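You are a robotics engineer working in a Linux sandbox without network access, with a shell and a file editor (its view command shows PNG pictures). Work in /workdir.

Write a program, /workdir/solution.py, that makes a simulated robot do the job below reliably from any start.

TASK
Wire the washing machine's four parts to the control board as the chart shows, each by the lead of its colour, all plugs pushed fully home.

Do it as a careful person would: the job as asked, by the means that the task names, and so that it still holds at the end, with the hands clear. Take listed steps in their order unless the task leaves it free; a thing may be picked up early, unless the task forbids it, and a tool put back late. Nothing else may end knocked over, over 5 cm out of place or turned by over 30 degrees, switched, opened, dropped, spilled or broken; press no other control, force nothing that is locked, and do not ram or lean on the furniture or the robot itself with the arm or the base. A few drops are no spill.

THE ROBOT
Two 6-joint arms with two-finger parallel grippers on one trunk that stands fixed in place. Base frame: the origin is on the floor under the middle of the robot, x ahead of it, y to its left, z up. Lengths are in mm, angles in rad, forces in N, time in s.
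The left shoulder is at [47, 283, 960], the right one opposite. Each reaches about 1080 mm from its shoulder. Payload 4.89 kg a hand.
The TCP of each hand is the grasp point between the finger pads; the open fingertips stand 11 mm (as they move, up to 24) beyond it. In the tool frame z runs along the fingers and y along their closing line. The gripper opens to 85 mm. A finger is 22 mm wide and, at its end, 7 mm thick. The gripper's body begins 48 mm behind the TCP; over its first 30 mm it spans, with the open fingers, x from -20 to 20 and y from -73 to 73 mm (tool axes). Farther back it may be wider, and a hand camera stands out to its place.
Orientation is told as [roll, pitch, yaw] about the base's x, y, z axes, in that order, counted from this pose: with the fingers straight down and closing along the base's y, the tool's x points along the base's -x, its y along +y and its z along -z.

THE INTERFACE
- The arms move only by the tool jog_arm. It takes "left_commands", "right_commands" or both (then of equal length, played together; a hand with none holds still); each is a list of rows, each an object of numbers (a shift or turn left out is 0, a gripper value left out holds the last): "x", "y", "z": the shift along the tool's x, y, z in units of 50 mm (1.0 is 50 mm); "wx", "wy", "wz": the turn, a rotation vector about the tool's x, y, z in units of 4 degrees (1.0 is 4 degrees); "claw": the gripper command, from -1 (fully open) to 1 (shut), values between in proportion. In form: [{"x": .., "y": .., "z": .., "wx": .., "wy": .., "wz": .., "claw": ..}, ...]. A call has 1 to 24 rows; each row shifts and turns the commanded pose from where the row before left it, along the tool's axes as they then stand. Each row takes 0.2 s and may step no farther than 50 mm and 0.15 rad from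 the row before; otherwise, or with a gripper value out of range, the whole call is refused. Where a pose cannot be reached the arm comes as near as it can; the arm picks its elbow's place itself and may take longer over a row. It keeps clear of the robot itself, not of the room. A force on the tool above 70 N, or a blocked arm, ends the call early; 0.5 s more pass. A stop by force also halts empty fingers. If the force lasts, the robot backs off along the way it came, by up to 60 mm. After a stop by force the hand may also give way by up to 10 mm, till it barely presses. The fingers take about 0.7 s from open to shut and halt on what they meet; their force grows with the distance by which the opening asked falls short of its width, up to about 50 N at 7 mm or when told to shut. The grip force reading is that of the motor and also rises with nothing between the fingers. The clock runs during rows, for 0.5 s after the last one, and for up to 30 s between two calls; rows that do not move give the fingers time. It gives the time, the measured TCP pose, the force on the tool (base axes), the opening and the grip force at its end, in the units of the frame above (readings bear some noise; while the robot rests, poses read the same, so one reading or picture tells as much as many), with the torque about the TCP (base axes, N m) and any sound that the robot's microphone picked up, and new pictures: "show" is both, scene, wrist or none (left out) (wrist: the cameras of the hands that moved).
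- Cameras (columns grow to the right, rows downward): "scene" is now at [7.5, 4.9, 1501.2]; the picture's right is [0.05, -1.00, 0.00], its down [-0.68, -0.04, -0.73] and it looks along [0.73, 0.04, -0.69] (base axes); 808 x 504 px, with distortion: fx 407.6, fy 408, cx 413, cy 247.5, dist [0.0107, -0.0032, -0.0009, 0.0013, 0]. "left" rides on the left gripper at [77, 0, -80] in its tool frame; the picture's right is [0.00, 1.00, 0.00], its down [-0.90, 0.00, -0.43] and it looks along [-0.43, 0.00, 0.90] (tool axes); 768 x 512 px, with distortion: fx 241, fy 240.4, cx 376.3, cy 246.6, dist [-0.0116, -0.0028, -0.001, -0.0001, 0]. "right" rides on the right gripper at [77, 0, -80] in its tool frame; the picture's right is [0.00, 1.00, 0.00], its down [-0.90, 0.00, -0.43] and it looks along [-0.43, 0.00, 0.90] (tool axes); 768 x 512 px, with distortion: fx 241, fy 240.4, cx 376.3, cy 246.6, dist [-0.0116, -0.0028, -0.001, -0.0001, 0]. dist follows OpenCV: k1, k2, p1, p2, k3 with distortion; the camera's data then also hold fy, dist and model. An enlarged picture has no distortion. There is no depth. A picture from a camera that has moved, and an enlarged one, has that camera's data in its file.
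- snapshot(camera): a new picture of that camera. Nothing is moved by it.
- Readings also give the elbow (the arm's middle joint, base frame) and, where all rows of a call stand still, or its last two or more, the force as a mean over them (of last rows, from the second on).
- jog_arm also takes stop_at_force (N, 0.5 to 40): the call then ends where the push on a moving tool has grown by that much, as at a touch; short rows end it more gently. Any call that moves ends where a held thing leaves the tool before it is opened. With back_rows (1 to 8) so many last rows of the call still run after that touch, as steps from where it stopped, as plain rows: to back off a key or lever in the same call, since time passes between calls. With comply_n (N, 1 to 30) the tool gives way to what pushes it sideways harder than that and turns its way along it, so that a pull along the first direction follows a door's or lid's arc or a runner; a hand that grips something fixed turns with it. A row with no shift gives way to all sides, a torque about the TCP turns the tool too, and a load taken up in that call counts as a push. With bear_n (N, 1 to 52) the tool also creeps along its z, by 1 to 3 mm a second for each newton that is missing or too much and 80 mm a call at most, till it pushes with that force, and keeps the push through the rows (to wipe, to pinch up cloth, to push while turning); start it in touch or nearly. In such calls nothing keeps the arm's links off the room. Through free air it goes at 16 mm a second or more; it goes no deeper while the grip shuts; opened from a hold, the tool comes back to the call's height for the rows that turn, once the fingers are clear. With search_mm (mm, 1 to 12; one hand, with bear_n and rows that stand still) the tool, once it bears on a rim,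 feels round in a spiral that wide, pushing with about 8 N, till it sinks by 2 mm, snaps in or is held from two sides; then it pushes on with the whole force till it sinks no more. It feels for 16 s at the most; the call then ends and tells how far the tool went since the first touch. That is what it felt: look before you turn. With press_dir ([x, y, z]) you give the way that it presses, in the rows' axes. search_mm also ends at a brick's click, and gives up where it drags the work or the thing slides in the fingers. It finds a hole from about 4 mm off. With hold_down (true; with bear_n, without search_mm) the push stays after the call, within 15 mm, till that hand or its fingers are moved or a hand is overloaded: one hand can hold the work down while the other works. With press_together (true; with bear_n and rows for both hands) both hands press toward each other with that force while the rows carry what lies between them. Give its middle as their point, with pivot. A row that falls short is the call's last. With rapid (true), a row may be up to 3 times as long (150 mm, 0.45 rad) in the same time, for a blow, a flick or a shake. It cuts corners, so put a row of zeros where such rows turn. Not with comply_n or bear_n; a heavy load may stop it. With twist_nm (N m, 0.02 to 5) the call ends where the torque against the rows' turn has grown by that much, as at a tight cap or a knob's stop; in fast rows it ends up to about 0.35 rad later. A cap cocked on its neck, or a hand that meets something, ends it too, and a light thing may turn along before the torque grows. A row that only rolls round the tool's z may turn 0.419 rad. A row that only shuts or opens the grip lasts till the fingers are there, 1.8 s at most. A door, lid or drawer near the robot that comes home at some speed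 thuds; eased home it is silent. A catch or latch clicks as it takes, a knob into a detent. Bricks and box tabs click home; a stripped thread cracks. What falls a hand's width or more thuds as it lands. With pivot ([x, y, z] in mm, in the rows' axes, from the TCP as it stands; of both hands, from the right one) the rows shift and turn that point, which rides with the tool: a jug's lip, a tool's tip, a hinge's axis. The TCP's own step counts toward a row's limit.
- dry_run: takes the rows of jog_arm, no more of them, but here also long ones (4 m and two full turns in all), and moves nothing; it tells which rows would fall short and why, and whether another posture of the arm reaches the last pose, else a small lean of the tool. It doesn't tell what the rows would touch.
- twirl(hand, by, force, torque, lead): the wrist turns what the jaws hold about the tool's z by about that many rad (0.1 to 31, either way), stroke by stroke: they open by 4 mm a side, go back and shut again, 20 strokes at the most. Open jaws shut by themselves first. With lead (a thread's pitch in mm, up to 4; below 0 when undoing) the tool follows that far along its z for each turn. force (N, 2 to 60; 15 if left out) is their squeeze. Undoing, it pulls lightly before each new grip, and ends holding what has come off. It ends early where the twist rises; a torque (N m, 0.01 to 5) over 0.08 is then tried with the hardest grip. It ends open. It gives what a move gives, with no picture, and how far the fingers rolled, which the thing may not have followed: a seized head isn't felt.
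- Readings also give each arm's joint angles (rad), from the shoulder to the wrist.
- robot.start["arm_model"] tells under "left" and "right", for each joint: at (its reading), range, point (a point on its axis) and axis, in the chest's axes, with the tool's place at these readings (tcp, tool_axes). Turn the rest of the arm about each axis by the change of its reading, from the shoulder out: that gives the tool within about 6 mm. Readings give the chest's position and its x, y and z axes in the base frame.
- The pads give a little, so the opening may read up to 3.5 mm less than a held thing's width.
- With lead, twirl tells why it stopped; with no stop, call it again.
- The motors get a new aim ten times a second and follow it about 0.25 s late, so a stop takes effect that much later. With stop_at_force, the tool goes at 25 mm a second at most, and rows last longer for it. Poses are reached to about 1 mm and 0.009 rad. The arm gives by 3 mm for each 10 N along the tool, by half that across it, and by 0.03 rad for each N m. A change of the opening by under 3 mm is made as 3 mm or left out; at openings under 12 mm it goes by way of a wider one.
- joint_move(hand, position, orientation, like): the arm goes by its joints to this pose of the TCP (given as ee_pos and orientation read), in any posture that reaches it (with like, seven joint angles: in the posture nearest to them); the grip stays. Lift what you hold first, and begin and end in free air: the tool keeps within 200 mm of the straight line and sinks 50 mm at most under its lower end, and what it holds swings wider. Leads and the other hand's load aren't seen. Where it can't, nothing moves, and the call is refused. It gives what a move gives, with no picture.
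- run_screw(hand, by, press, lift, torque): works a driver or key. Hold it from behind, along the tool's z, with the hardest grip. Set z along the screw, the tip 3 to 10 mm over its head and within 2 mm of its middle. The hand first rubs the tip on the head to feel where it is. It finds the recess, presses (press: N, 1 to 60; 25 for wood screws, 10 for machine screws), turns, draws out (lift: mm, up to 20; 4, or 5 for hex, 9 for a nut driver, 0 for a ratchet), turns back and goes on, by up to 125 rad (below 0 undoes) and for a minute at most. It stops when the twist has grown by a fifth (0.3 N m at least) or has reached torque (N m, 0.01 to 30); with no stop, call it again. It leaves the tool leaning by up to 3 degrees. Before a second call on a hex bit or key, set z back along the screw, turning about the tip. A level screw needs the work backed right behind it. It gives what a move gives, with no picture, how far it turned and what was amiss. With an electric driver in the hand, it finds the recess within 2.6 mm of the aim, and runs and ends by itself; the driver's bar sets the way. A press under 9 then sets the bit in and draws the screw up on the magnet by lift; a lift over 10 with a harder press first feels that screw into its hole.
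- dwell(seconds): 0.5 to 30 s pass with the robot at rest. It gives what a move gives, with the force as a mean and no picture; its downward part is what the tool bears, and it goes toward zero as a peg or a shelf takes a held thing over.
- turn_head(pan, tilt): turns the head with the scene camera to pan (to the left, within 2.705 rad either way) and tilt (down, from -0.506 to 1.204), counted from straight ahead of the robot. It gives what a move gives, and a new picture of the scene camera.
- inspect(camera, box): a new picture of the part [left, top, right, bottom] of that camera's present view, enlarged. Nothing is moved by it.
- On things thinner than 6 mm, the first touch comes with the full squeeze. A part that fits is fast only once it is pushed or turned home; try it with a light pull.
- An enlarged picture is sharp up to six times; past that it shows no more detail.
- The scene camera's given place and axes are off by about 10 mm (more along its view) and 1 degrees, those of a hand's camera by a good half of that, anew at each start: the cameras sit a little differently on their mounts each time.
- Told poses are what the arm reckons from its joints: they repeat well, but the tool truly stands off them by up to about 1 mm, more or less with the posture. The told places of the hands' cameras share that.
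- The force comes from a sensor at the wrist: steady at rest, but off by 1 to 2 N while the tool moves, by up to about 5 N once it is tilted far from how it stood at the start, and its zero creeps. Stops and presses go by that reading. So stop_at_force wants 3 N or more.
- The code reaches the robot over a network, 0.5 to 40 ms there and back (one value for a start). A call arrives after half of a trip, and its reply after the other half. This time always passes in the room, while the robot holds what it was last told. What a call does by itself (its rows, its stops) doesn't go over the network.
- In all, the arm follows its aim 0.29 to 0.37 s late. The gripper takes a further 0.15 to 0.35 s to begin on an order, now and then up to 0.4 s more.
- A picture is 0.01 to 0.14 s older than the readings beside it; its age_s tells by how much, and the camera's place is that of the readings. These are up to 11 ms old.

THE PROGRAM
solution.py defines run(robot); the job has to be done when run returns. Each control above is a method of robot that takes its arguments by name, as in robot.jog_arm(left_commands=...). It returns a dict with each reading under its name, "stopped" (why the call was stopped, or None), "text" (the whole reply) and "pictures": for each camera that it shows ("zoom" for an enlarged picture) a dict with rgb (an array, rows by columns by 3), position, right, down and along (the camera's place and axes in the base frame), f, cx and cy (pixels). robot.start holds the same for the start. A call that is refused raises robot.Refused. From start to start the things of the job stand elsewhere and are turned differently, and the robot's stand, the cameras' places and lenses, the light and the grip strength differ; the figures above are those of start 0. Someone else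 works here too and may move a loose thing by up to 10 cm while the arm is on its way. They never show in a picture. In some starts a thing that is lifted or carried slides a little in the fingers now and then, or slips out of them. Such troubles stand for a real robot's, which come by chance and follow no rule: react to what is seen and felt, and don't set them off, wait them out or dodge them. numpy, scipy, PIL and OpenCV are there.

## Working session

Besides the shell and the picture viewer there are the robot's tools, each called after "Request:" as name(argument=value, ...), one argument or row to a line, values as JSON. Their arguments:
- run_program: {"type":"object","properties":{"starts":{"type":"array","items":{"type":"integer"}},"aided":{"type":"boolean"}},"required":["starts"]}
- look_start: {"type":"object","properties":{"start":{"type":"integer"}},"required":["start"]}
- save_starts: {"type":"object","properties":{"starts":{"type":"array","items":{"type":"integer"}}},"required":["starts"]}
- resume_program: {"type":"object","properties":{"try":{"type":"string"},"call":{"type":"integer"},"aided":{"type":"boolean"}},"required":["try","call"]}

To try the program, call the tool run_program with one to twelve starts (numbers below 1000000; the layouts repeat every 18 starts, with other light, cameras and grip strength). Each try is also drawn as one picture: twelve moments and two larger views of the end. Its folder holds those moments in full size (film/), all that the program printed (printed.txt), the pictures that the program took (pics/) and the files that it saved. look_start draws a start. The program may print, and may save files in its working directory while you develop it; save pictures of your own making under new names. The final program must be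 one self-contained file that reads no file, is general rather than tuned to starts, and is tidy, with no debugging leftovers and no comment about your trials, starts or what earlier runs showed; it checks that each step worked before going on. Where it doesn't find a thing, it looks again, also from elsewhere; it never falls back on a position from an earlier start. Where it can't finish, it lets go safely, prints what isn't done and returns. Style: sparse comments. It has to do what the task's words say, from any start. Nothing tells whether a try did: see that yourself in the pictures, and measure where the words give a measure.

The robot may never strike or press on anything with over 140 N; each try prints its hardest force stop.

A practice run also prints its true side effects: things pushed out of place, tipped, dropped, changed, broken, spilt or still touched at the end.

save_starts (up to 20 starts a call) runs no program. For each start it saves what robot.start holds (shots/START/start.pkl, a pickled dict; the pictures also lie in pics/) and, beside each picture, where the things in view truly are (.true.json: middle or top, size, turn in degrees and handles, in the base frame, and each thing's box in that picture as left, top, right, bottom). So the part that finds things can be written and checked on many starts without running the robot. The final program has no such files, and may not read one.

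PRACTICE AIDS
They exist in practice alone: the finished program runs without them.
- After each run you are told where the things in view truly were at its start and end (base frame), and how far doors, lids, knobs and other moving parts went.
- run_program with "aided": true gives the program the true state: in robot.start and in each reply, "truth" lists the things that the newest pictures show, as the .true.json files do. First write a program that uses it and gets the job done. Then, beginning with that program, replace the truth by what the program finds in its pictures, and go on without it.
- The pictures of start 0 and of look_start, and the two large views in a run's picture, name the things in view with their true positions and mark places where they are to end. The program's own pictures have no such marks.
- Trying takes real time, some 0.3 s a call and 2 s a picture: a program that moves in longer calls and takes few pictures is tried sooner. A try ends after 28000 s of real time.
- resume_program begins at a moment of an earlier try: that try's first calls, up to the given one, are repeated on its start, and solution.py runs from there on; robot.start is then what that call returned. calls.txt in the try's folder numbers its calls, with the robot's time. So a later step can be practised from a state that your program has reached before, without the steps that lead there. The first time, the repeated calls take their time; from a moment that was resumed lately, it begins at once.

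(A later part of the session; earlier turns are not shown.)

```bash
cd /workdir && cat src/c_arm.py src/d_cell.py
```

```text
class Linkage:
    """Inverse kinematics of one arm, in the posture that it starts in."""

    def __init__(self, start, name):
        model, joints = start["arm_model"][name], [0, 1, 3, 4, 5, 6]
        chest = Pose(start["chest position"], np.array(start["chest axes"]).T)
        self.rest, self.limits = np.array(model["at"])[joints], np.array(model["range"])[joints]
        points = chest.at(np.array(model["point"])[joints])
        axes = [unit(chest.R @ model["axis"][j]) for j in joints]
        tool = chest @ Pose(model["tcp"], np.array(model["tool_axes"]).T)
        wrist = tool.p + tool.R[:, 2] * ((points[4] - tool.p) @ tool.R[:, 2])
        self.base, self.hand_length = points[0], np.linalg.norm(tool.p - wrist)
        self.offset, self.knuckle = (wrist - self.base) @ axes[1], (wrist - points[3]) @ axes[4]
        self.upper, self.fore = (np.linalg.norm(np.cross(points[k + 1] - points[k], axes[1])) for k in (1, 2))
        self.branch = np.sign(axes[4] @ np.cross(axes[1], tool.R[:, 2]))
        self.signs = np.sign([axes[0] @ Z, 1, axes[2] @ axes[1], axes[3] @ axes[1], 1, axes[5] @ tool.R[:, 2]])
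        self.rest_angles = self._angles(tool)[0]

    def _angles(self, pose):
        x, _, z = pose.R.T
        wrist = pose.p - z * self.hand_length
        out = wrist - self.base
        swing = bearing(out) - math.asin(np.clip(self.offset / math.hypot(out[0], out[1]), -1, 1))
        ahead, pivot = level(swing), level(swing + math.pi / 2)
        bend_axis = self.branch * unit(np.cross(pivot, z))
        knuckle = wrist - bend_axis * self.knuckle
        forward, up = (knuckle - self.base) @ ahead, knuckle[2] - self.base[2]
        length = math.hypot(forward, up)
        elbow = math.acos(np.clip((length ** 2 - self.upper ** 2 - self.fore ** 2) / (2 * self.upper * self.fore), -1, 1))
        shoulder = math.atan2(forward, up) - math.atan2(self.fore * math.sin(elbow), self.upper + self.fore * math.cos(elbow))
        angles = [swing, shoulder, elbow, angle_about(pivot, Z, bend_axis) - shoulder - elbow,
                  angle_about(bend_axis, pivot, z), angle_about(z, bend_axis, x)]
        return np.array(angles), self.upper + self.fore - length, np.array([wrist, knuckle, knuckle - pivot * self.offset])

    def solve(self, pose):
        """Joint angles, spare reach (below 0 where the pose can't be had) and the wrist's three housings."""
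        angles, spare, housings = self._angles(pose)
        middle = self.limits.mean(1)
        joints = middle + wrap(self.rest + self.signs * (angles - self.rest_angles) - middle)
        if (abs(joints - middle) > np.ptp(self.limits, axis=1) / 2 - 0.04).any() or abs(math.sin(joints[4])) < 0.3:
            spare = -1.0
        return joints, spare, housings


def hand_spheres(opening):
    """The hand as spheres (x, y, z, radius) in the tool's axes."""
    spheres = [(0, 0, -100, 42), (0, 0, -135, 42), (83, 0, -90, 19), (55, 0, -105, 10), (0, 0, -62, 20)]
    spheres += [(-48, y, z, 10) for y in (-10, 10) for z in (-88, -118)]
    for side in (-1, 1):
        gap = opening / 2
        spheres += [(x, side * (gap + 3.5), z, 3.5) for x in (-7.5, 7.5) for z in (FINGER_TIP - 3.5, 13, 6, -1, -8)]
        spheres += [(x, side * (gap + 9), z, 4) for x in (-4, 4) for z in (6, -2)]
        spheres += [(0, side * (gap + 12), -18, 13), (0, side * (gap + 21), -38, 17), (0, side * (gap / 2 + 32), -62, 20)]
    return np.array(spheres, float)


def between(a, b, spin, step, angle):
    """Poses from a to b, turning by `spin` about the vertical on the way."""
    rest = rotvec_of(turned(-Z * spin) @ b.R @ a.R.T)
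    count = max(1, math.ceil(max(np.linalg.norm(b.p - a.p) / step, math.hypot(spin, np.linalg.norm(rest)) / angle)))
    return [Pose(a.p + (b.p - a.p) * t, turned(Z * spin * t) @ turned(rest * t) @ a.R) for t in np.arange(1, count + 1) / count]


class Arm:
    """Moves one arm and keeps track of its commanded pose."""

    def __init__(self, robot, name):
        self.robot, self.name, self.reply = robot, name, robot.start
        self.side = 1 if name == "left" else -1
        self.linkage = Linkage(robot.start, name)
        self.aim = self.pose

    @property
    def pose(self):
        R = Rotation.from_euler("xyz", self.reply[f"{self.name}_orientation"]).as_matrix()
        return Pose(self.reply[f"{self.name}_ee_pos"], R @ tool_axes(math.pi, 0))

    @property
    def opening(self):
        return self.reply[f"{self.name}_opening"]

    @property
    def force(self):
        return np.array(self.reply[f"{self.name}_wrist_force"], float)

    def send(self, rows, **options):
        self.reply = self.robot.jog_arm(**{f"{self.name}_commands": rows}, **options)
        if self.reply["stopped"]:
            self.aim = self.pose
        return not self.reply["stopped"]

    def follow(self, poses, **options):
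        """Goes through the poses, one to a row; False if the arm was stopped."""
        for first in range(0, len(poses), 24):
            rows = []
            for pose in poses[first:first + 24]:
                step = self.aim.inverse() @ pose
                values = np.r_[step.p / 50, rotvec_of(step.R) / (4 * DEG)]
                rows.append(dict(zip(("x", "y", "z", "wx", "wy", "wz"), map(float, values))))
                self.aim = pose
            if not self.send(rows, **options):
                return False
        return True

    def line(self, goal, step=20.0, **options):
        spin = wrap(heading_of(goal.R) - heading_of(self.aim.R))
        return self.follow(between(self.aim, goal, spin, step, 0.1), **options)

    def open_to(self, opening):
        self.send([{"claw": float(1 - opening / 42.5)}])

    def shut(self):
        self.open_to(0)
        return self.opening


class Cell:
    """The robot's cameras, and what they have shown of the panel and the chart."""

    def __init__(self, robot):
        self.robot = robot
        self.arms = [Arm(robot, "left"), Arm(robot, "right")]
        self.lenses = {name: View(picture) for name, picture in robot.start["pictures"].items()}
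        self.brackets = {arm.name: arm.pose.inverse() @ self.lenses[arm.name].told for arm in self.arms}
        self.mounts = {name: np.zeros(6) for name in self.lenses}
        self.balances = {name: np.ones(3) for name in self.lenses}
        self.panel = self.holes = None
        self.seated = {}

    @property
    def table(self):
        return self.panel.p[2] - SOCKET_OVER_TABLE

    def socket(self, index):
        return Pose(self.holes[index], self.panel.R)

    def snapshot(self, camera):
        return View(self.robot.snapshot(camera=camera)["pictures"][camera], self.mounts[camera], self.balances[camera])

    def zoom(self, camera, points, margin):
        """An enlarged picture that holds the points with `margin` mm around them."""
        lens = self.lenses[camera]
        for arm in self.arms:
            if arm.name == camera:
                lens.told = arm.pose @ self.brackets[camera]
        around = np.reshape(points, (-1, 1, 3)) + margin * np.vstack([np.eye(3), -np.eye(3)])
        pixels = lens.remount(self.mounts[camera]).project(around.reshape(-1, 3))
        low, high = pixels.min(0), pixels.max(0)
        size = lens.size * np.clip(((high - low) / lens.size).max(), 1 / 6, 0.95)
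        corner = np.clip((low + high - size) / 2, 0, lens.size - size)
        reply = self.robot.inspect(camera=camera, box=[int(v) for v in (*corner, *(corner + size))])
        return View(reply["pictures"]["zoom"], self.mounts[camera], self.balances[camera])

    def obstacles(self):
        """Boxes (u0, u1, v0, v1, top) in the panel's axes: table, panel, board, parts, chart, sockets, plugs."""
        boxes = [(-900, 900, -1500, 1500, -SOCKET_OVER_TABLE), (-47, 122, -336, 336, -SOCKET_OVER_PANEL),
                 (-23, 105, -96, 96, -22), (65, 105, -96, 96, 2), (135, 900, -1500, 1500, 330)]
        for k, v in enumerate(SOCKET_ROW):
            boxes.append((-12, 12, v - 15, v + 15, 0))
            if k in PART_SOCKETS:
                boxes.append((14, 115, v - 38, v + 38, 2))
            if k in self.seated:
                boxes.append((-9, 9, v - 7.5, v + 7.5, 32))
        return np.array(boxes, float)

    def clearance(self, centres, radii):
        if self.panel is None:
            return (centres[:, 2] - radii).min() - BENCH_HEIGHT - 2 * SOCKET_OVER_TABLE
        u, v, z = self.panel.local(centres).T[..., None]
        u0, u1, v0, v1, top = self.obstacles().T
        gaps = np.stack([np.maximum(u0 - u, u - u1), np.maximum(v0 - v, v - v1), z - top])
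        return (np.linalg.norm(np.maximum(gaps, 0), axis=0).min(1) - radii).min()

    def spare_reach(self, arm, pose, spheres, margin):
        """The arm's spare reach at a pose; below 0 where it can't get there or comes too near to something."""
        _, spare, housings = arm.linkage.solve(pose)
        if spare < 0 or self.clearance(np.vstack([pose.at(spheres[:, :3]), housings]), np.r_[spheres[:, 3], 62, 62, 62]) < margin:
            return -1.0
        return spare

    def leg(self, arm, a, b, spheres, margin, step):
        """A straight stretch that the arm can follow, turning either way round, or None."""
        short = wrap(heading_of(b.R) - heading_of(a.R))
        for spin in (short, short - math.copysign(2 * math.pi, short)):
            poses = between(a, b, spin, step, step / 270)
            joints = np.array([arm.linkage.solve(pose)[0] for pose in [a] + poses])
            if abs(np.diff(joints, axis=0)).max() < 1 and all(self.spare_reach(arm, p, spheres, margin) > 2 for p in poses):
                return poses
        return None

    def route(self, arm, start, goal, spheres, height, step, allowed=lambda pose: True):
        """Poses that lead up to `height`, across and down to the goal, or None."""
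        def stations(pose):
            for cost, (pull, upright) in enumerate(itertools.product((0, 60, 140), (False, True))):
                place = np.r_[pose.p[:2] + pull * unit(arm.linkage.base[:2] - pose.p[:2]), max(height, pose.p[2])]
                station = Pose(place, tool_axes(heading_of(pose.R), 0) if upright else pose.R)
                if allowed(station):
                    yield cost, station

        ups = [(cost, self.leg(arm, start, s, spheres, 0, step)) for cost, s in stations(start)]
        downs = [(cost, s, self.leg(arm, s, goal, spheres, 0, step)) for cost, s in stations(goal)]
        for (_, up), (_, station, down) in sorted(itertools.product(ups, downs), key=lambda pair: pair[0][0] + pair[1][0]):
            across = up and down and self.leg(arm, up[-1], station, spheres, 8, step)
            if across:
                return up + across + down
        return None

    def fly(self, arm, goal):
        """Takes the empty hand over everything on the table to the goal."""
        height = (BENCH_HEIGHT if self.panel is None else self.table) + 170
        poses = self.route(arm, arm.aim, goal, hand_spheres(arm.opening), height, 36.0)
        if poses is None or not arm.follow(poses + [goal] * 2):
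            raise Trouble(f"the {arm.name} hand can't get to {np.round(goal.p)}")

    def park(self, arm):
        place = Pose([500, arm.side * 520, BENCH_HEIGHT + 250], tool_axes(math.pi, 0))
        if np.linalg.norm(arm.aim.p - place.p) > 5:
            self.fly(arm, place)

    def within_reach(self, arm, pose):
        """The pose, drawn toward the shoulder as far as need be."""
        for _ in range(40):
            if arm.linkage.solve(pose)[1] > 20:
                break
            pose = pose.shifted(np.r_[10 * unit(arm.linkage.base[:2] - pose.p[:2]), 0])
        return pose

    def even_out_colours(self, camera, view):
        """Takes the colour cast from the grey table in front of the panel."""
        spots = self.panel.at(grid(np.arange(-150, -60, 3.0), span(300, 3.0)) - Z * SOCKET_OVER_TABLE)
        grey = np.median(view.sample(spots)[view.sees(spots)], axis=0) / view.balance
        self.balances[camera] = grey.mean() / grey

    def find_panel(self):
        bench = Pose([850, 0, BENCH_HEIGHT + SOCKET_OVER_TABLE], np.eye(3))
        for pan, tilt in ((None, None), (0.0, 0.75), (0.3, 0.75), (-0.3, 0.75)):
            if pan is not None:
                self.lenses["scene"] = View(self.robot.turn_head(pan=pan, tilt=tilt)["pictures"]["scene"])
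            view = self.zoom("scene", [bench.at([u, v, 0]) for u in (-150, 150) for v in (-450, 450)], 30)
            self.panel = find_socket_row(view, bench, 250, 620, 18 * DEG, 1.2)
            if self.panel is not None:
                return
        raise Trouble("the panel isn't in sight")

    def adjust(self, sightings):
        """Fits the holes' places and the hand cameras' mounts to all sightings of the holes."""
        names = [arm.name for arm in self.arms]

        def errors(x):
            holes, mounts = x[12:].reshape(-1, 3), dict(zip(names, x[:12].reshape(2, 6)))
            misses = [ray_miss(view.remount(mounts[name]), pixel, holes[k]) for name, view, k, pixel in sightings]
            steps = np.diff(holes, axis=0) / np.diff(SOCKET_ROW)[:, None]
            row = np.r_[(steps - level(bearing(steps.mean(0)))).ravel() * 15, (holes[:, 2] - holes[:, 2].mean()) * 0.5]
            return np.concatenate(misses + [mount_prior(m) for m in mounts.values()] + [row])

        x = least_squares(errors, np.concatenate([self.mounts[n] for n in names] + [self.holes.ravel()]), loss="soft_l1").x
        self.mounts.update(zip(names, x[:12].reshape(2, 6)))
        self.holes = x[12:].reshape(-1, 3)
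        along = level(bearing(SOCKET_ROW @ (self.holes - self.holes.mean(0))))
        self.panel = Pose(self.holes.mean(0) - along * SOCKET_ROW.mean(), np.column_stack([np.cross(along, Z), along, Z]))

    def survey(self):
        """Looks at the holes from all round with both hands; returns the pictures of the labels."""
        sightings, labels = [], {}
        for arm in self.arms:
            s, seen = arm.side, 0
            for u, v, up, heading, tilt in ((-30, 110, 150, 180, 0), (0, 60, 110, 90, -30), (-20, 200, 110, 90, 25),
                                            (-30, 190, 100, 180, -25), (-10, 130, 110, 270, 0), (-30, 130, 105, 180, 5)):
                axes = self.panel.R @ tool_axes(s * heading * DEG, tilt * DEG)
                self.fly(arm, self.within_reach(arm, Pose(self.panel.at([u, s * v, up]), axes)))
                view = self.snapshot(arm.name)
                if self.holes is None:
                    found = find_socket_row(view, self.panel, 90, 380, 5 * DEG, 0.8)
                    found = found and (find_socket_row(view, found, 30, 330, 2 * DEG, 0.8) or found)
                    if found is None:
                        continue
                    self.panel, self.holes = found, found.at(np.outer(SOCKET_ROW, Y))
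                pixels = {k: find_hole(view, self.socket(k), 14) for k in range(len(SOCKET_ROW))}
                new = [(arm.name, view, k, pixel) for k, pixel in pixels.items() if pixel is not None]
                if not seen and new:
                    self.even_out_colours(arm.name, view)
                sightings += new
                seen += len(new)
                if len(sightings) >= 4:
                    self.adjust(sightings)
            if seen < 10:
                raise Trouble(f"the {arm.name} camera doesn't show the sockets")
            for pair in ((0, 1), (2, 3)) if s > 0 else ((4, 5), (6, 7)):
                spots = {k: self.socket(k).shifted(self.panel.R @ [-33, 0, -SOCKET_OVER_PANEL]) for k in pair}
                view = self.zoom(arm.name, [spot.p for spot in spots.values()], 30)
                for k, spot in spots.items():
                    labels[k] = view.sample(spot.at(-grid(span(10, 1 / 3), span(22, 1 / 3)))).max(-1)
            self.park(arm)
        return labels

    def align_scene_camera(self):
        view = self.zoom("scene", self.holes, 60)
        self.even_out_colours("scene", view)
        row = find_socket_row(view, self.panel, 70, 360, 4 * DEG, 1.2)
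        if row is None:
            raise Trouble("the head camera doesn't show the sockets")
        pixels = view.project(row.at(np.outer(SOCKET_ROW, Y)))
        for _ in range(2):
            def errors(mount):
                misses = [ray_miss(view.remount(mount), p, hole) for p, hole in zip(pixels, self.holes)]
                return np.concatenate(misses + [mount_prior(mount)])

            self.mounts["scene"] = least_squares(errors, self.mounts["scene"], loss="soft_l1").x
            view.remount(self.mounts["scene"])
            exact = [find_hole(view, self.socket(k), 6) for k in range(len(SOCKET_ROW))]
            pixels = [p if e is None else e for p, e in zip(pixels, exact)]

    def read_wiring(self, labels):
        """For each colour, its socket on the board and its part's socket."""
        for middle, half in ((0, 300), (120, 250), (-120, 250), (0, 480)):
            corners = [self.panel.at([u, middle + v, z]) for u, z in ((150, -30), (330, 240)) for v in (-half, half)]
            rows = read_chart(self.zoom("scene", corners, 0))
            if len(rows) < len(COLOURS):
                continue
            columns = []
            for side, sockets in enumerate((BOARD_SOCKETS, PART_SOCKETS)):
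                likeness = np.array([[text_likeness(rows[c][side], labels[k]) for k in sockets] for c in COLOURS])
                order = linear_sum_assignment(-likeness)
                if likeness[order].mean() > 0.6:
                    columns.append([sockets[k] for k in order[1]])
            if len(columns) == 2:
                return dict(zip(COLOURS, zip(*columns)))
        raise Trouble("the chart can't be read")
```

```bash
cd /workdir && cat src/e_job.py dev/debug.py build.sh
```

```text
class Grasp:
    """A way to take a plug: the arm, the tool's pose, and the plug's pose in the tool's axes."""

    def __init__(self, arm, plug, lean, rise, flipped=False):
        nose = plug.R[:, 0]
        wide_side_up = abs(plug.R[2, 2]) > abs(plug.R[2, 1])
        self.arm, self.lean, self.rise, self.flipped = arm, lean, rise, flipped
        self.width, height = 2 * (BODY[1:] if wide_side_up else BODY[:0:-1])
        way = -1 if flipped else 1
        pitch = math.asin(np.clip(nose[2], -1, 1))
        squared = Pose(plug.p, plug_axes(bearing(nose), pitch, 0 if wide_side_up else 90 * DEG))
        R = tool_axes(bearing(nose * way), way * (lean + pitch))
        up = np.cross(nose, np.cross(Z, nose))
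        # The fingertip's rear corner dips beside the body; its front corner stays behind the body's face.
        corner = plug.p + nose * (BODY[0] - 2.5 - 2 * FINGER_HALF_WIDTH * math.cos(lean)) + unit(up) * (rise - height / 2)
        self.pose = Pose(corner + R @ [way * FINGER_HALF_WIDTH, 0, -FINGER_TIP], R)
        self.grip = self.pose.inverse() @ squared
        self.opening = self.width + 11

    def again(self, plug):
        return Grasp(self.arm, plug, self.lean, self.rise, self.flipped)


def holding_spheres(grip):
    width = 2 * (BODY @ abs(grip.R[1]))
    return np.vstack([hand_spheres(width), np.r_[grip.p, 7], np.r_[grip.at(X * 20), 4]])


def seat_pose(socket, way):
    """A plug that is home in the socket, one way round or the other."""
    wide = socket.R[:, 0] * way
    return Pose(socket.p + Z * BODY[0], np.column_stack([-Z, wide, np.cross(-Z, wide)]))


def reach_cost(spare):
    return max(0.0, 1 - spare / 50) ** 2


class Wirer(Cell):
    """Finds the plugs, carries them to their sockets and pushes them home."""

    def __init__(self, robot):
        super().__init__(robot)
        self.random = np.random.default_rng(0)
        self.clutter = np.zeros((0, 2))

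    def look_over_table(self):
        """Rough poses of the plugs in front of the panel, by colour; notes where leads lie."""
        for arm in self.arms:
            self.park(arm)
        places = self.panel.at(grid(np.arange(-300, -10, 1.0), span(700, 1.0)) + Z * (7 - SOCKET_OVER_TABLE))
        halves = [self.zoom("scene", [self.panel.at([u, side * v, -40]) for u in (-230, 0) for v in (-20, 620)], 20)
                  for side in (-1, 1)]
        left_half = self.panel.local(places)[..., 1:2] > 0
        image = np.where(left_half, halves[1].sample(places), halves[0].sample(places))
        plugs, self.clutter = {}, np.zeros((0, 2))
        for colour in COLOURS:
            mask = cv2.morphologyEx(colour_mask(image, colour), cv2.MORPH_CLOSE, disc(1)) & (abs(places[..., 1]) < 690)
            self.clutter = np.vstack([self.clutter, places[::2, ::2][mask[::2, ::2] > 0][:, :2]])
            count, _, stats, middles = cv2.connectedComponentsWithStats(cv2.erode(mask, disc(5), borderValue=0))
            plugs[colour] = []
            for k in sorted(range(1, count), key=lambda k: -stats[k, cv2.CC_STAT_AREA])[:4]:
                column, row = np.rint(middles[k]).astype(int)
                middle = places[row, column]
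                outline = Silhouette(halves[int(left_half[row, column, 0])], middle, colour, 40.0, 0.4)
                guesses = [Pose(middle, plug_axes(yaw * DEG, 0, roll * DEG)) for yaw in range(0, 360, 20) for roll in (0, 90)]
                if 20 < stats[k, cv2.CC_STAT_AREA] < 900:
                    plugs[colour].append(fit_plug([outline], guesses, [30, 30, 1, 0.01, 0.01, 1])[0][0])
        return plugs

    def look_closely(self, near, colour):
        """The plug's pose from several pictures by the nearer hand, or None."""
        arm = max(self.arms, key=lambda a: a.side * near[1])
        views, taken = [], [self.holes[k] + Z * BODY[0] for k in self.seated]
        for u, v, tilt in ((-50, 110, 0), (-50, -110, 0), (95, 0, 20), (-90, 0, -10)):
            place = np.r_[near[:2] + [u + 50, arm.side * v], self.table + 145]
            self.fly(arm, self.within_reach(arm, Pose(place, tool_axes(math.pi, tilt * DEG))))
            views.append(self.zoom(arm.name, near, 55))
            if len(views) > 2:
                plug, share = locate_plug(views, near, colour, self.table, taken)
                if plug is None or share > (0.5 if len(views) == 3 else 0.35):
                    return plug
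        return None

    def crowding(self, plug):
        """How much of other leads lies where the fingers come down."""
        along, across, _ = ((np.c_[self.clutter, 0 * self.clutter[:, 0]] - plug.p) @ turned(Z * bearing(plug.R[:, 0]))).T
        return np.sum((along > -26) & (along < 10) & (abs(across) > 17) & (abs(across) < 30)) / 40

    def grasp_cost(self, grasp):
        spheres = hand_spheres(grasp.opening)
        spare = min(self.spare_reach(grasp.arm, grasp.pose.shifted(Z * up), spheres, 0.5) for up in (0, 45))
        return math.inf if spare < 8 else reach_cost(spare)

    def insertions(self, arm, grip, target, anchor):
        """Tool poses, with their costs, that put a plug held like this home in the target socket."""
        found = []
        for way in (1, -1):
            pose = seat_pose(self.socket(target), way) @ grip.inverse()
            spare = min(self.spare_reach(arm, pose.shifted(Z * up), hand_spheres(26), 0.3) for up in (0, 60))
            if spare > 4:
                exit_way = -level(heading_of(pose.R))
                backward = 0 if anchor is None else max(0, -exit_way @ unit(self.holes[anchor] - self.holes[target]))
                found.append((reach_cost(spare) + 5 * backward, pose))
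        return sorted(found, key=lambda option: option[0])

    def direct_grasps(self, plug, target, anchor, rise=2.0):
        """Grasps, with their costs, from which the plug can go straight into the target socket."""
        found = []
        for arm, lean in itertools.product(self.arms, (60, 65, 54, 48, 40, 32)):
            grasp = Grasp(arm, plug, lean * DEG, rise)
            cost = self.grasp_cost(grasp) + abs(lean - 60) / 30
            if cost < math.inf:
                for extra, pose in self.insertions(arm, grasp.grip, target, anchor):
                    swing = abs(wrap(heading_of(pose.R) - heading_of(grasp.pose.R))) / math.pi
                    found.append((cost + extra + swing * (1.0 if anchor is None else 0.3), grasp))
        return sorted((option for option in found if option[0] < 4), key=lambda option: option[0])

    def tethered(self, anchor, grip):
        if anchor is None:
            return lambda pose: True
        return lambda pose: np.linalg.norm((pose @ grip).at(-20 * X) - self.holes[anchor] - Z * 50) < LEAD_SPAN

    def resting_places(self, plug, target, anchor):
        """Poses on the table from which the plug could go straight in, the best first."""
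        origin = plug.p if anchor is None else self.holes[anchor]
        others = self.clutter[np.linalg.norm(self.clutter - plug.p[:2], axis=1) > 30]
        found = []
        for u, v, yaw in itertools.product((-105, -135, -165), span(420, 35.0), (-115, -90, -65, 65, 90, 115)):
            rest = self.panel @ Pose([u, v, BODY[2] - SOCKET_OVER_TABLE], plug_axes(yaw * DEG, 0, 0))
            away = (rest.p - origin)[:2]
            distance = np.linalg.norm(away) + 1
            if anchor is not None and not 110 < distance < LEAD_SPAN - 25:
                continue
            busy = np.sum(np.linalg.norm(others - rest.p[:2], axis=1) < 38) / 25
            cost = busy + (1 - rest.R[:2, 0] @ away / distance) + abs(abs(yaw) - 90) / 100
            found.append((cost + (distance / 400 if anchor is None else abs(distance - 220) / 150), rest))
        found = [(cost + options[0][0] * 2, rest) for cost, rest in sorted(found, key=lambda option: option[0])[:150]
                 for options in [self.direct_grasps(rest, target, anchor)] if options]
        return sorted(found, key=lambda option: option[0])

    def set_down_pose(self, arm, grip, places):
        """The cheapest of the resting places that this grip can lay the plug in, and the tool's pose for it."""
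        for cost, rest in places:
            for roll in (0, 180, 90, 270):
                pose = rest @ Pose(np.zeros(3), plug_axes(0, 0, roll * DEG)) @ grip.inverse()
                pose = pose.shifted(Z * (2.5 if roll % 180 else 1.0))
                if pose.R[2, 2] < -0.3 and abs(pose.R[2, 1]) < 0.2 and all(
                        self.spare_reach(arm, pose.shifted(Z * up), hand_spheres(30), 0) > 8 for up in (0, 45)):
                    return cost, pose
        return math.inf, None

    def shifting_grasps(self, plug, places, rise=2.0):
        """Grasps, with their costs, that can move the plug to one of the resting places."""
        found = []
        for arm, lean, flipped in itertools.product(self.arms, (15, 0, 35, 55), (False, True)):
            grasp = Grasp(arm, plug, lean * DEG, rise, flipped)
            cost = self.grasp_cost(grasp)
            if cost < math.inf:
                cost += self.set_down_pose(arm, grasp.grip, places)[0]
                found.append((cost + abs(lean - 15) / 100, grasp))
        return sorted((option for option in found if option[0] < math.inf), key=lambda option: option[0])

    def pick(self, grasp, plug, colour):
        """Takes the plug and lifts it; returns its pose in the tool's axes."""
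        arm = grasp.arm
        for other in self.arms:
            if other is not arm:
                self.park(other)
        arm.open_to(grasp.opening)
        self.fly(arm, grasp.pose.shifted(Z * 45))
        view = self.zoom(arm.name, plug.p, 35)
        guesses = [plug.shifted([dx, dy, 0]) for dx in span(4, 1) for dy in span(4, 1)]
        plug, share = fit_plug([Edges(view, plug.p)], guesses, [5, 5, 0.1, 0.005, 0.005, 0.1])[0]
        if share < 0.4:
            raise Trouble(f"the {colour} plug isn't where it was")
        grasp = grasp.again(plug)
        arm.line(grasp.pose.shifted(Z * 22))
        arm.line(grasp.pose, 3.0, stop_at_force=7)
        if arm.pose.p[2] - grasp.pose.p[2] > 4 or abs(arm.shut() - grasp.width) > 1.6:
            width = arm.opening
            self.let_go(arm, grasp.opening, Z * 45)
            raise Trouble(f"no clean grip on the {colour} plug (opening {width:.0f} mm)")
        grip = arm.pose.inverse() @ grasp.pose @ grasp.grip
        grip.p[1] = 0
        self.carry(arm, between(arm.aim, grasp.pose.shifted(Z * 45), 0, 10.0, 0.1), grasp.width)
        return self.measure_grip(arm, self.zoom(arm.name, (arm.pose @ grip).p, 32), grip, colour)

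    def let_go(self, arm, opening, away):
        arm.open_to(opening)
        arm.line(arm.aim.shifted(away), 10.0)

    def carry(self, arm, poses, width):
        went = arm.follow(poses + poses[-1:] * 2)
        if arm.opening < width - 2.5:
            raise Trouble("the plug has slipped out of the fingers")
        if not went:
            raise Trouble(f"the {arm.name} arm was stopped: {arm.reply['stopped']}")

    def measure_grip(self, arm, view, grip, colour):
        """The held plug's pose in the tool's axes; it may have slid since `grip` was measured."""
        held = arm.pose @ grip
        guesses = [held.shifted(held.R[:, 0] * slide) for slide in span(10, 1)]
        pinched = (EDGE_PARTS == "body") & (abs(np.cross(FACE_A, FACE_B) @ grip.R[1]) < 0.5)
        plug, share = fit_plug([Edges(view, held.p)], guesses, [10, 1, 0.05, 0.005, 0.005, 0.005],
                               np.column_stack([held.R[:, 0], arm.pose.R[:, 1], np.cross(held.R[:, 0], arm.pose.R[:, 1])]),
                               1.0 - pinched)[0]
        if share < 0.2:
            raise Trouble(f"the {colour} plug can't be made out in the fingers")
        return arm.pose.inverse() @ plug

    def lay_down(self, arm, grip, pose, anchor):
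        poses = self.route(arm, arm.aim, pose.shifted(Z * 25), holding_spheres(grip), self.table + 65, 18.0,
                           self.tethered(anchor, grip))
        if poses is None:
            raise Trouble("there is no way to a place on the table")
        self.carry(arm, poses, arm.opening)
        arm.line(pose, 3.0, stop_at_force=6)
        self.let_go(arm, arm.opening + 12, Z * 45)

    def hover(self, arm, grip, colour, target, anchor):
        """Brings the plug over the socket; returns the grip, the socket and the tool's pose for a seated plug."""
        for _, home in self.insertions(arm, grip, target, anchor):
            high = home.shifted(Z * (NOSE_LENGTH + 35))
            poses = self.route(arm, arm.aim, high.shifted(-self.panel.R[:, 0] * 60), holding_spheres(grip),
                               self.table + 75, 18.0, self.tethered(anchor, grip))
            if poses:
                break
        else:
            raise Trouble(f"there is no way to the socket with this grip on the {colour} plug")
        poses += between(poses[-1], high, 0, 15.0, 0.1) + between(high, home.shifted(Z * (NOSE_LENGTH + 18)), 0, 10.0, 0.1)
        self.carry(arm, poses, arm.opening)
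        socket = self.socket(target)
        grip = self.measure_grip(arm, self.zoom(arm.name, (arm.pose @ grip).p, 27), grip, colour)
        homes = [seat_pose(socket, way) @ grip.inverse() for way in (1, -1)]
        return grip, socket, max(homes, key=lambda pose: np.trace(pose.R.T @ arm.aim.R))

    def enter(self, arm, grip, socket, home):
        """Lowers the nose into the hole, feeling for it if need be."""
        def depth():
            return (socket.p - (arm.pose @ grip).at(NOSE_TIP * X))[2]

        arm.line(home.shifted(Z * (NOSE_LENGTH + 3)), 8.0)
        arm.line(home.shifted(Z * (NOSE_LENGTH - 9)), 1.2, stop_at_force=12)
        if depth() < 2.6:
            arm.send([{}] * 3, bear_n=20, search_mm=5, press_dir=[float(v) for v in arm.aim.R.T @ -Z])
            arm.aim = arm.pose
        aside = np.linalg.norm((socket.p - (arm.pose @ grip).at(NOSE_TIP * X))[:2])
        if depth() < 2.6 or aside > 7:
            arm.line(arm.aim.shifted(Z * (max(depth(), 0) + 20)), 5.0)
            raise Trouble("the plug's nose hasn't found the hole")
        return depth()

    def push_home(self, arm, distance):
        """Pushes straight down, harder each time, till the plug snaps; tells whether it did."""
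        home, along = arm.pose.shifted(-Z * distance), arm.pose.R[:, 2]
        for force in (20, 32, 44, 54):
            give = -force * 0.15 * (Z + along * along[2])
            went = arm.line(Pose(home.p + give, arm.aim.R), 2.0)
            snapped = "heard" in arm.reply["text"] and any(word in arm.reply["text"] for word in ("snap", "click"))
            if snapped or not went:
                break
        arm.line(Pose(arm.pose.p, arm.aim.R), 5.0)
        return snapped

    def gap_under(self, view, target, colour):
        """How far a plug stands proud of the socket, or None if there is none of that colour."""
        seat = seat_pose(self.socket(target), 1)
        plug, share = fit_plug([Edges(view, seat.p)], [seat.shifted(Z * gap) for gap in range(12)],
                               [0.5, 0.5, 10, 0.01, 0.01, 0.02], trust=1.0 * (EDGE_PARTS != "nose"))[0]
        return plug.p[2] - seat.p[2] if share > 0.3 else None

    def plug_in(self, arm, grip, colour, target, anchor):
        grip, socket, home = self.hover(arm, grip, colour, target, anchor)
        snapped = self.push_home(arm, NOSE_LENGTH - self.enter(arm, grip, socket, home))
        self.let_go(arm, arm.opening + 8, -40 * arm.aim.R[:, 2])
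        gap = self.gap_under(self.zoom(arm.name, socket.p + Z * 14, 28), target, colour)
        if not snapped and (gap is None or gap > 1.2):
            raise Trouble(f"the {colour} plug hasn't gone home")
        self.seated[target] = colour

    def attempt(self, colour, target, anchor):
        """One go at a loose plug of the lead: into the target socket if it can, else to a better place."""
        spots = self.look_over_table()[colour]
        spots.sort(key=lambda p: self.crowding(p) + min([c for c, _ in self.direct_grasps(p, target, anchor)] + [6]))
        plug = next(filter(None, (self.look_closely(spot.p, colour) for spot in spots)), None)
        if plug is None:
            raise Trouble(f"no loose {colour} plug is in sight")
        rise = 5.0 if self.crowding(plug) > 0.1 else 2.0
        direct = self.direct_grasps(plug, target, anchor, rise)
        if direct:
            grasp = direct[0][1]
            grip = self.pick(grasp, plug, colour)
            try:
                self.plug_in(grasp.arm, grip, colour, target, anchor)
            except Trouble:
                if abs(grasp.arm.opening - grasp.width) < 2:
                    pose = self.set_down_pose(grasp.arm, grip, self.resting_places(plug, target, anchor))[1]
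                    if pose is not None:
                        self.lay_down(grasp.arm, grip, pose, anchor)
                raise
            return
        places = self.resting_places(plug, target, anchor)
        shifting = self.shifting_grasps(plug, places, rise)
        if not shifting:
            raise Trouble(f"the {colour} plug can't be reached")
        grasp = shifting[0][1]
        self.pick(grasp, plug, colour)
        self.lay_down(grasp.arm, grasp.grip, self.set_down_pose(grasp.arm, grasp.grip, places)[1], anchor)

    def wire(self):
        for arm in self.arms:
            self.park(arm)
        self.find_panel()
        labels = self.survey()
        self.align_scene_camera()
        wiring = self.read_wiring(labels)
        print("chart:", wiring)
        for colour in ("blue", "yellow", "red", "green"):
            board, part = wiring[colour]
            for target, anchor in ((board, None), (part, board)):
                for _ in range(4):
                    try:
                        self.attempt(colour, target, anchor)
                    except Trouble as trouble:
                        print(trouble)
                        for arm in self.arms:
                            arm.open_to(30)
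                    if target in self.seated:
                        break
                else:
                    break
        self.look_over_table()
        print(self.seated)


def run(robot):
    Wirer(robot).wire()


# ---- debug hooks
np.set_printoptions(precision=1, suppress=True, linewidth=200)
import functools, time as _time
_W = [None]
def _f(v):
    if isinstance(v, Pose):
        return f"P({v.p} {Rotation.from_matrix(v.R).as_euler('xyz') / DEG})"
    if isinstance(v, Grasp):
        return f"G({v.arm.name} lean {v.lean / DEG:.0f} rise {v.rise} w {v.width} flip {v.flipped})"
    if isinstance(v, Arm): return v.name
    if isinstance(v, View): return 'view'
    if isinstance(v, (tuple, list)): return '(' + ', '.join(_f(x) for x in v[:6]) + ')'
    if isinstance(v, float): return f'{v:.2f}'
    return str(v)
class _Spy:
    def __init__(s, r): s.r, s.start, s.n, s.truth, s.clock = r, r.start, 0, None, 0
    def __getattr__(s, k):
        f = getattr(s.r, k)
        def g(**kw):
            r = f(**kw); s.n += 1; s.clock = r.get('clock', s.clock)
            if r.get('truth'): s.truth = r['truth']
            ex = [l for l in r['text'].split('\n') if l.startswith(('heard', 'stopped', 'the '))]
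            if ex and k == 'jog_arm': print(f'   [{s.n}]', ' / '.join(e[:110] for e in ex))
            return r
        return g
def _log(*a): print(f'[{_W[0].robot.n} {_W[0].robot.clock:.0f}s]', *a)
def _trace(cls, name, args=True, after=None):
    f = getattr(cls, name)
    def g(self, *a, **k):
        try: r = f(self, *a, **k)
        except Trouble as t:
            _log(name, _f(a), 'TROUBLE', t); raise
        _log(name, _f(a) if args else '', '->', _f(r) if after is None else after(self, a, r))
        return r
    setattr(cls, name, g)
_fit = fit_plug; _shares = []
def fit_plug(*a, **k):
    r = _fit(*a, **k); _shares.append(r[0]); return r
def _truth(self, p):
    t = [t for t in self.robot.truth or [] if 'plug' in t['name']]
    if not t or p is None: return ''
    t = min(t, key=lambda t: np.linalg.norm(t['centre'] - p.p))
    return f"err {p.at(3 * X) - t['centre']} true {t['yaw']} {t['tilt']} {t['foot_top_z']}"
def _g(g): return f"{g.p} {math.atan2(g.R[0, 0], g.R[2, 0]) / DEG:.1f}"
_trace(Wirer, 'look_closely', after=lambda s, a, r: f"{_f(r)} {_f([x[1] for x in _shares[-3::2]])} {_truth(s, r)}")
_trace(Wirer, 'pick', False, after=lambda s, a, r: f"{_f(a[0])} open {a[0].arm.opening} F {a[0].arm.reply[a[0].arm.name + '_finger_force']} pre {_f(_shares[-2])}")
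_trace(Wirer, 'measure_grip', False, after=lambda s, a, r: f"{_g(a[2])} => {_g(r)} {_f(_shares[-1][1])} {_truth(s, a[0].pose @ r)}")
_trace(Wirer, 'hover', False, after=lambda s, a, r: f"socket {a[3]} off {r[1].p - s.holes[a[3]]} heading {heading_of(r[2].R) / DEG:.0f} spare {a[0].linkage.solve(r[2])[1]:.0f}")
_trace(Wirer, 'enter', False, after=lambda s, a, r: f"depth {r:.1f} tip {(a[0].pose @ a[1]).at(NOSE_TIP * X) - a[2].p} F {a[0].force}")
_trace(Wirer, 'push_home', False, after=lambda s, a, r: f"{r} F {a[0].force}")
_trace(Wirer, 'gap_under', False, after=lambda s, a, r: f"{_f(r)} {_shares[-1][1]:.2f}")
_trace(Wirer, 'lay_down', False, after=lambda s, a, r: _f(a[2] @ a[1]))
_trace(Cell, 'survey', False, after=lambda s, a, r: f"{_f(s.panel)} {[(k, v[:3], v[3:] / DEG) for k, v in s.mounts.items()]} {s.panel.local(s.holes).T}")
_trace(Cell, 'align_scene_camera', False, after=lambda s, a, r: f"{s.mounts['scene'][:3]} {s.mounts['scene'][3:] / DEG}")
_att = Wirer.attempt
def _attempt(self, *a, **k):
    _log('ATTEMPT', *a)
    return _att(self, *a, **k)
Wirer.attempt = _attempt
_init = Wirer.__init__
def _init2(self, robot):
    _init(self, _Spy(robot)); _W[0] = self
Wirer.__init__ = _init2

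import pickle as _pk
_n = [0]
def _vd(v):
    d = dict(v.__dict__); d['told'] = (v.told.p, v.told.R); d['pose'] = (v.pose.p, v.pose.R)
    d['rgb'] = cv2.imencode('.png', v.rgb)[1].tobytes(); return d
def _save(kind, **d):
    _n[0] += 1; d['truth'] = _W[0].robot.truth; d['call'] = _W[0].robot.n
    _pk.dump(d, open(f'rec_{_W[0].robot.n:03d}_{kind}.pkl', 'wb'))
_lp = locate_plug
def locate_plug(views, near, colour, table, taken):
    r = _lp(views, near, colour, table, taken)
    _save('loose', views=[_vd(v) for v in views], near=near, colour=colour, table=table, taken=taken, out=r[0] and (r[0].p, r[0].R)); return r
_mg = Wirer.measure_grip
def _mg2(self, arm, view, grip, colour, *a, **k):
    _save('held', view=_vd(view), tool=(arm.pose.p, arm.pose.R), grip=(grip.p, grip.R), colour=colour, arm=arm.name)
    return _mg(self, arm, view, grip, colour, *a, **k)
Wirer.measure_grip = _mg2
_gu = Wirer.gap_under
def _gu2(self, view, target, colour, *a, **k):
    _save('gap', view=_vd(view), socket=(self.holes[target], self.panel.R), colour=colour)
    return _gu(self, view, target, colour, *a, **k)
Wirer.gap_under = _gu2
#!/bin/bash
cd /workdir; cat src/*.py > solution.py; [ "$1" = final ] || cat dev/debug.py >> solution.py; python3 -m py_compile solution.py; rm -rf __pycache__
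```

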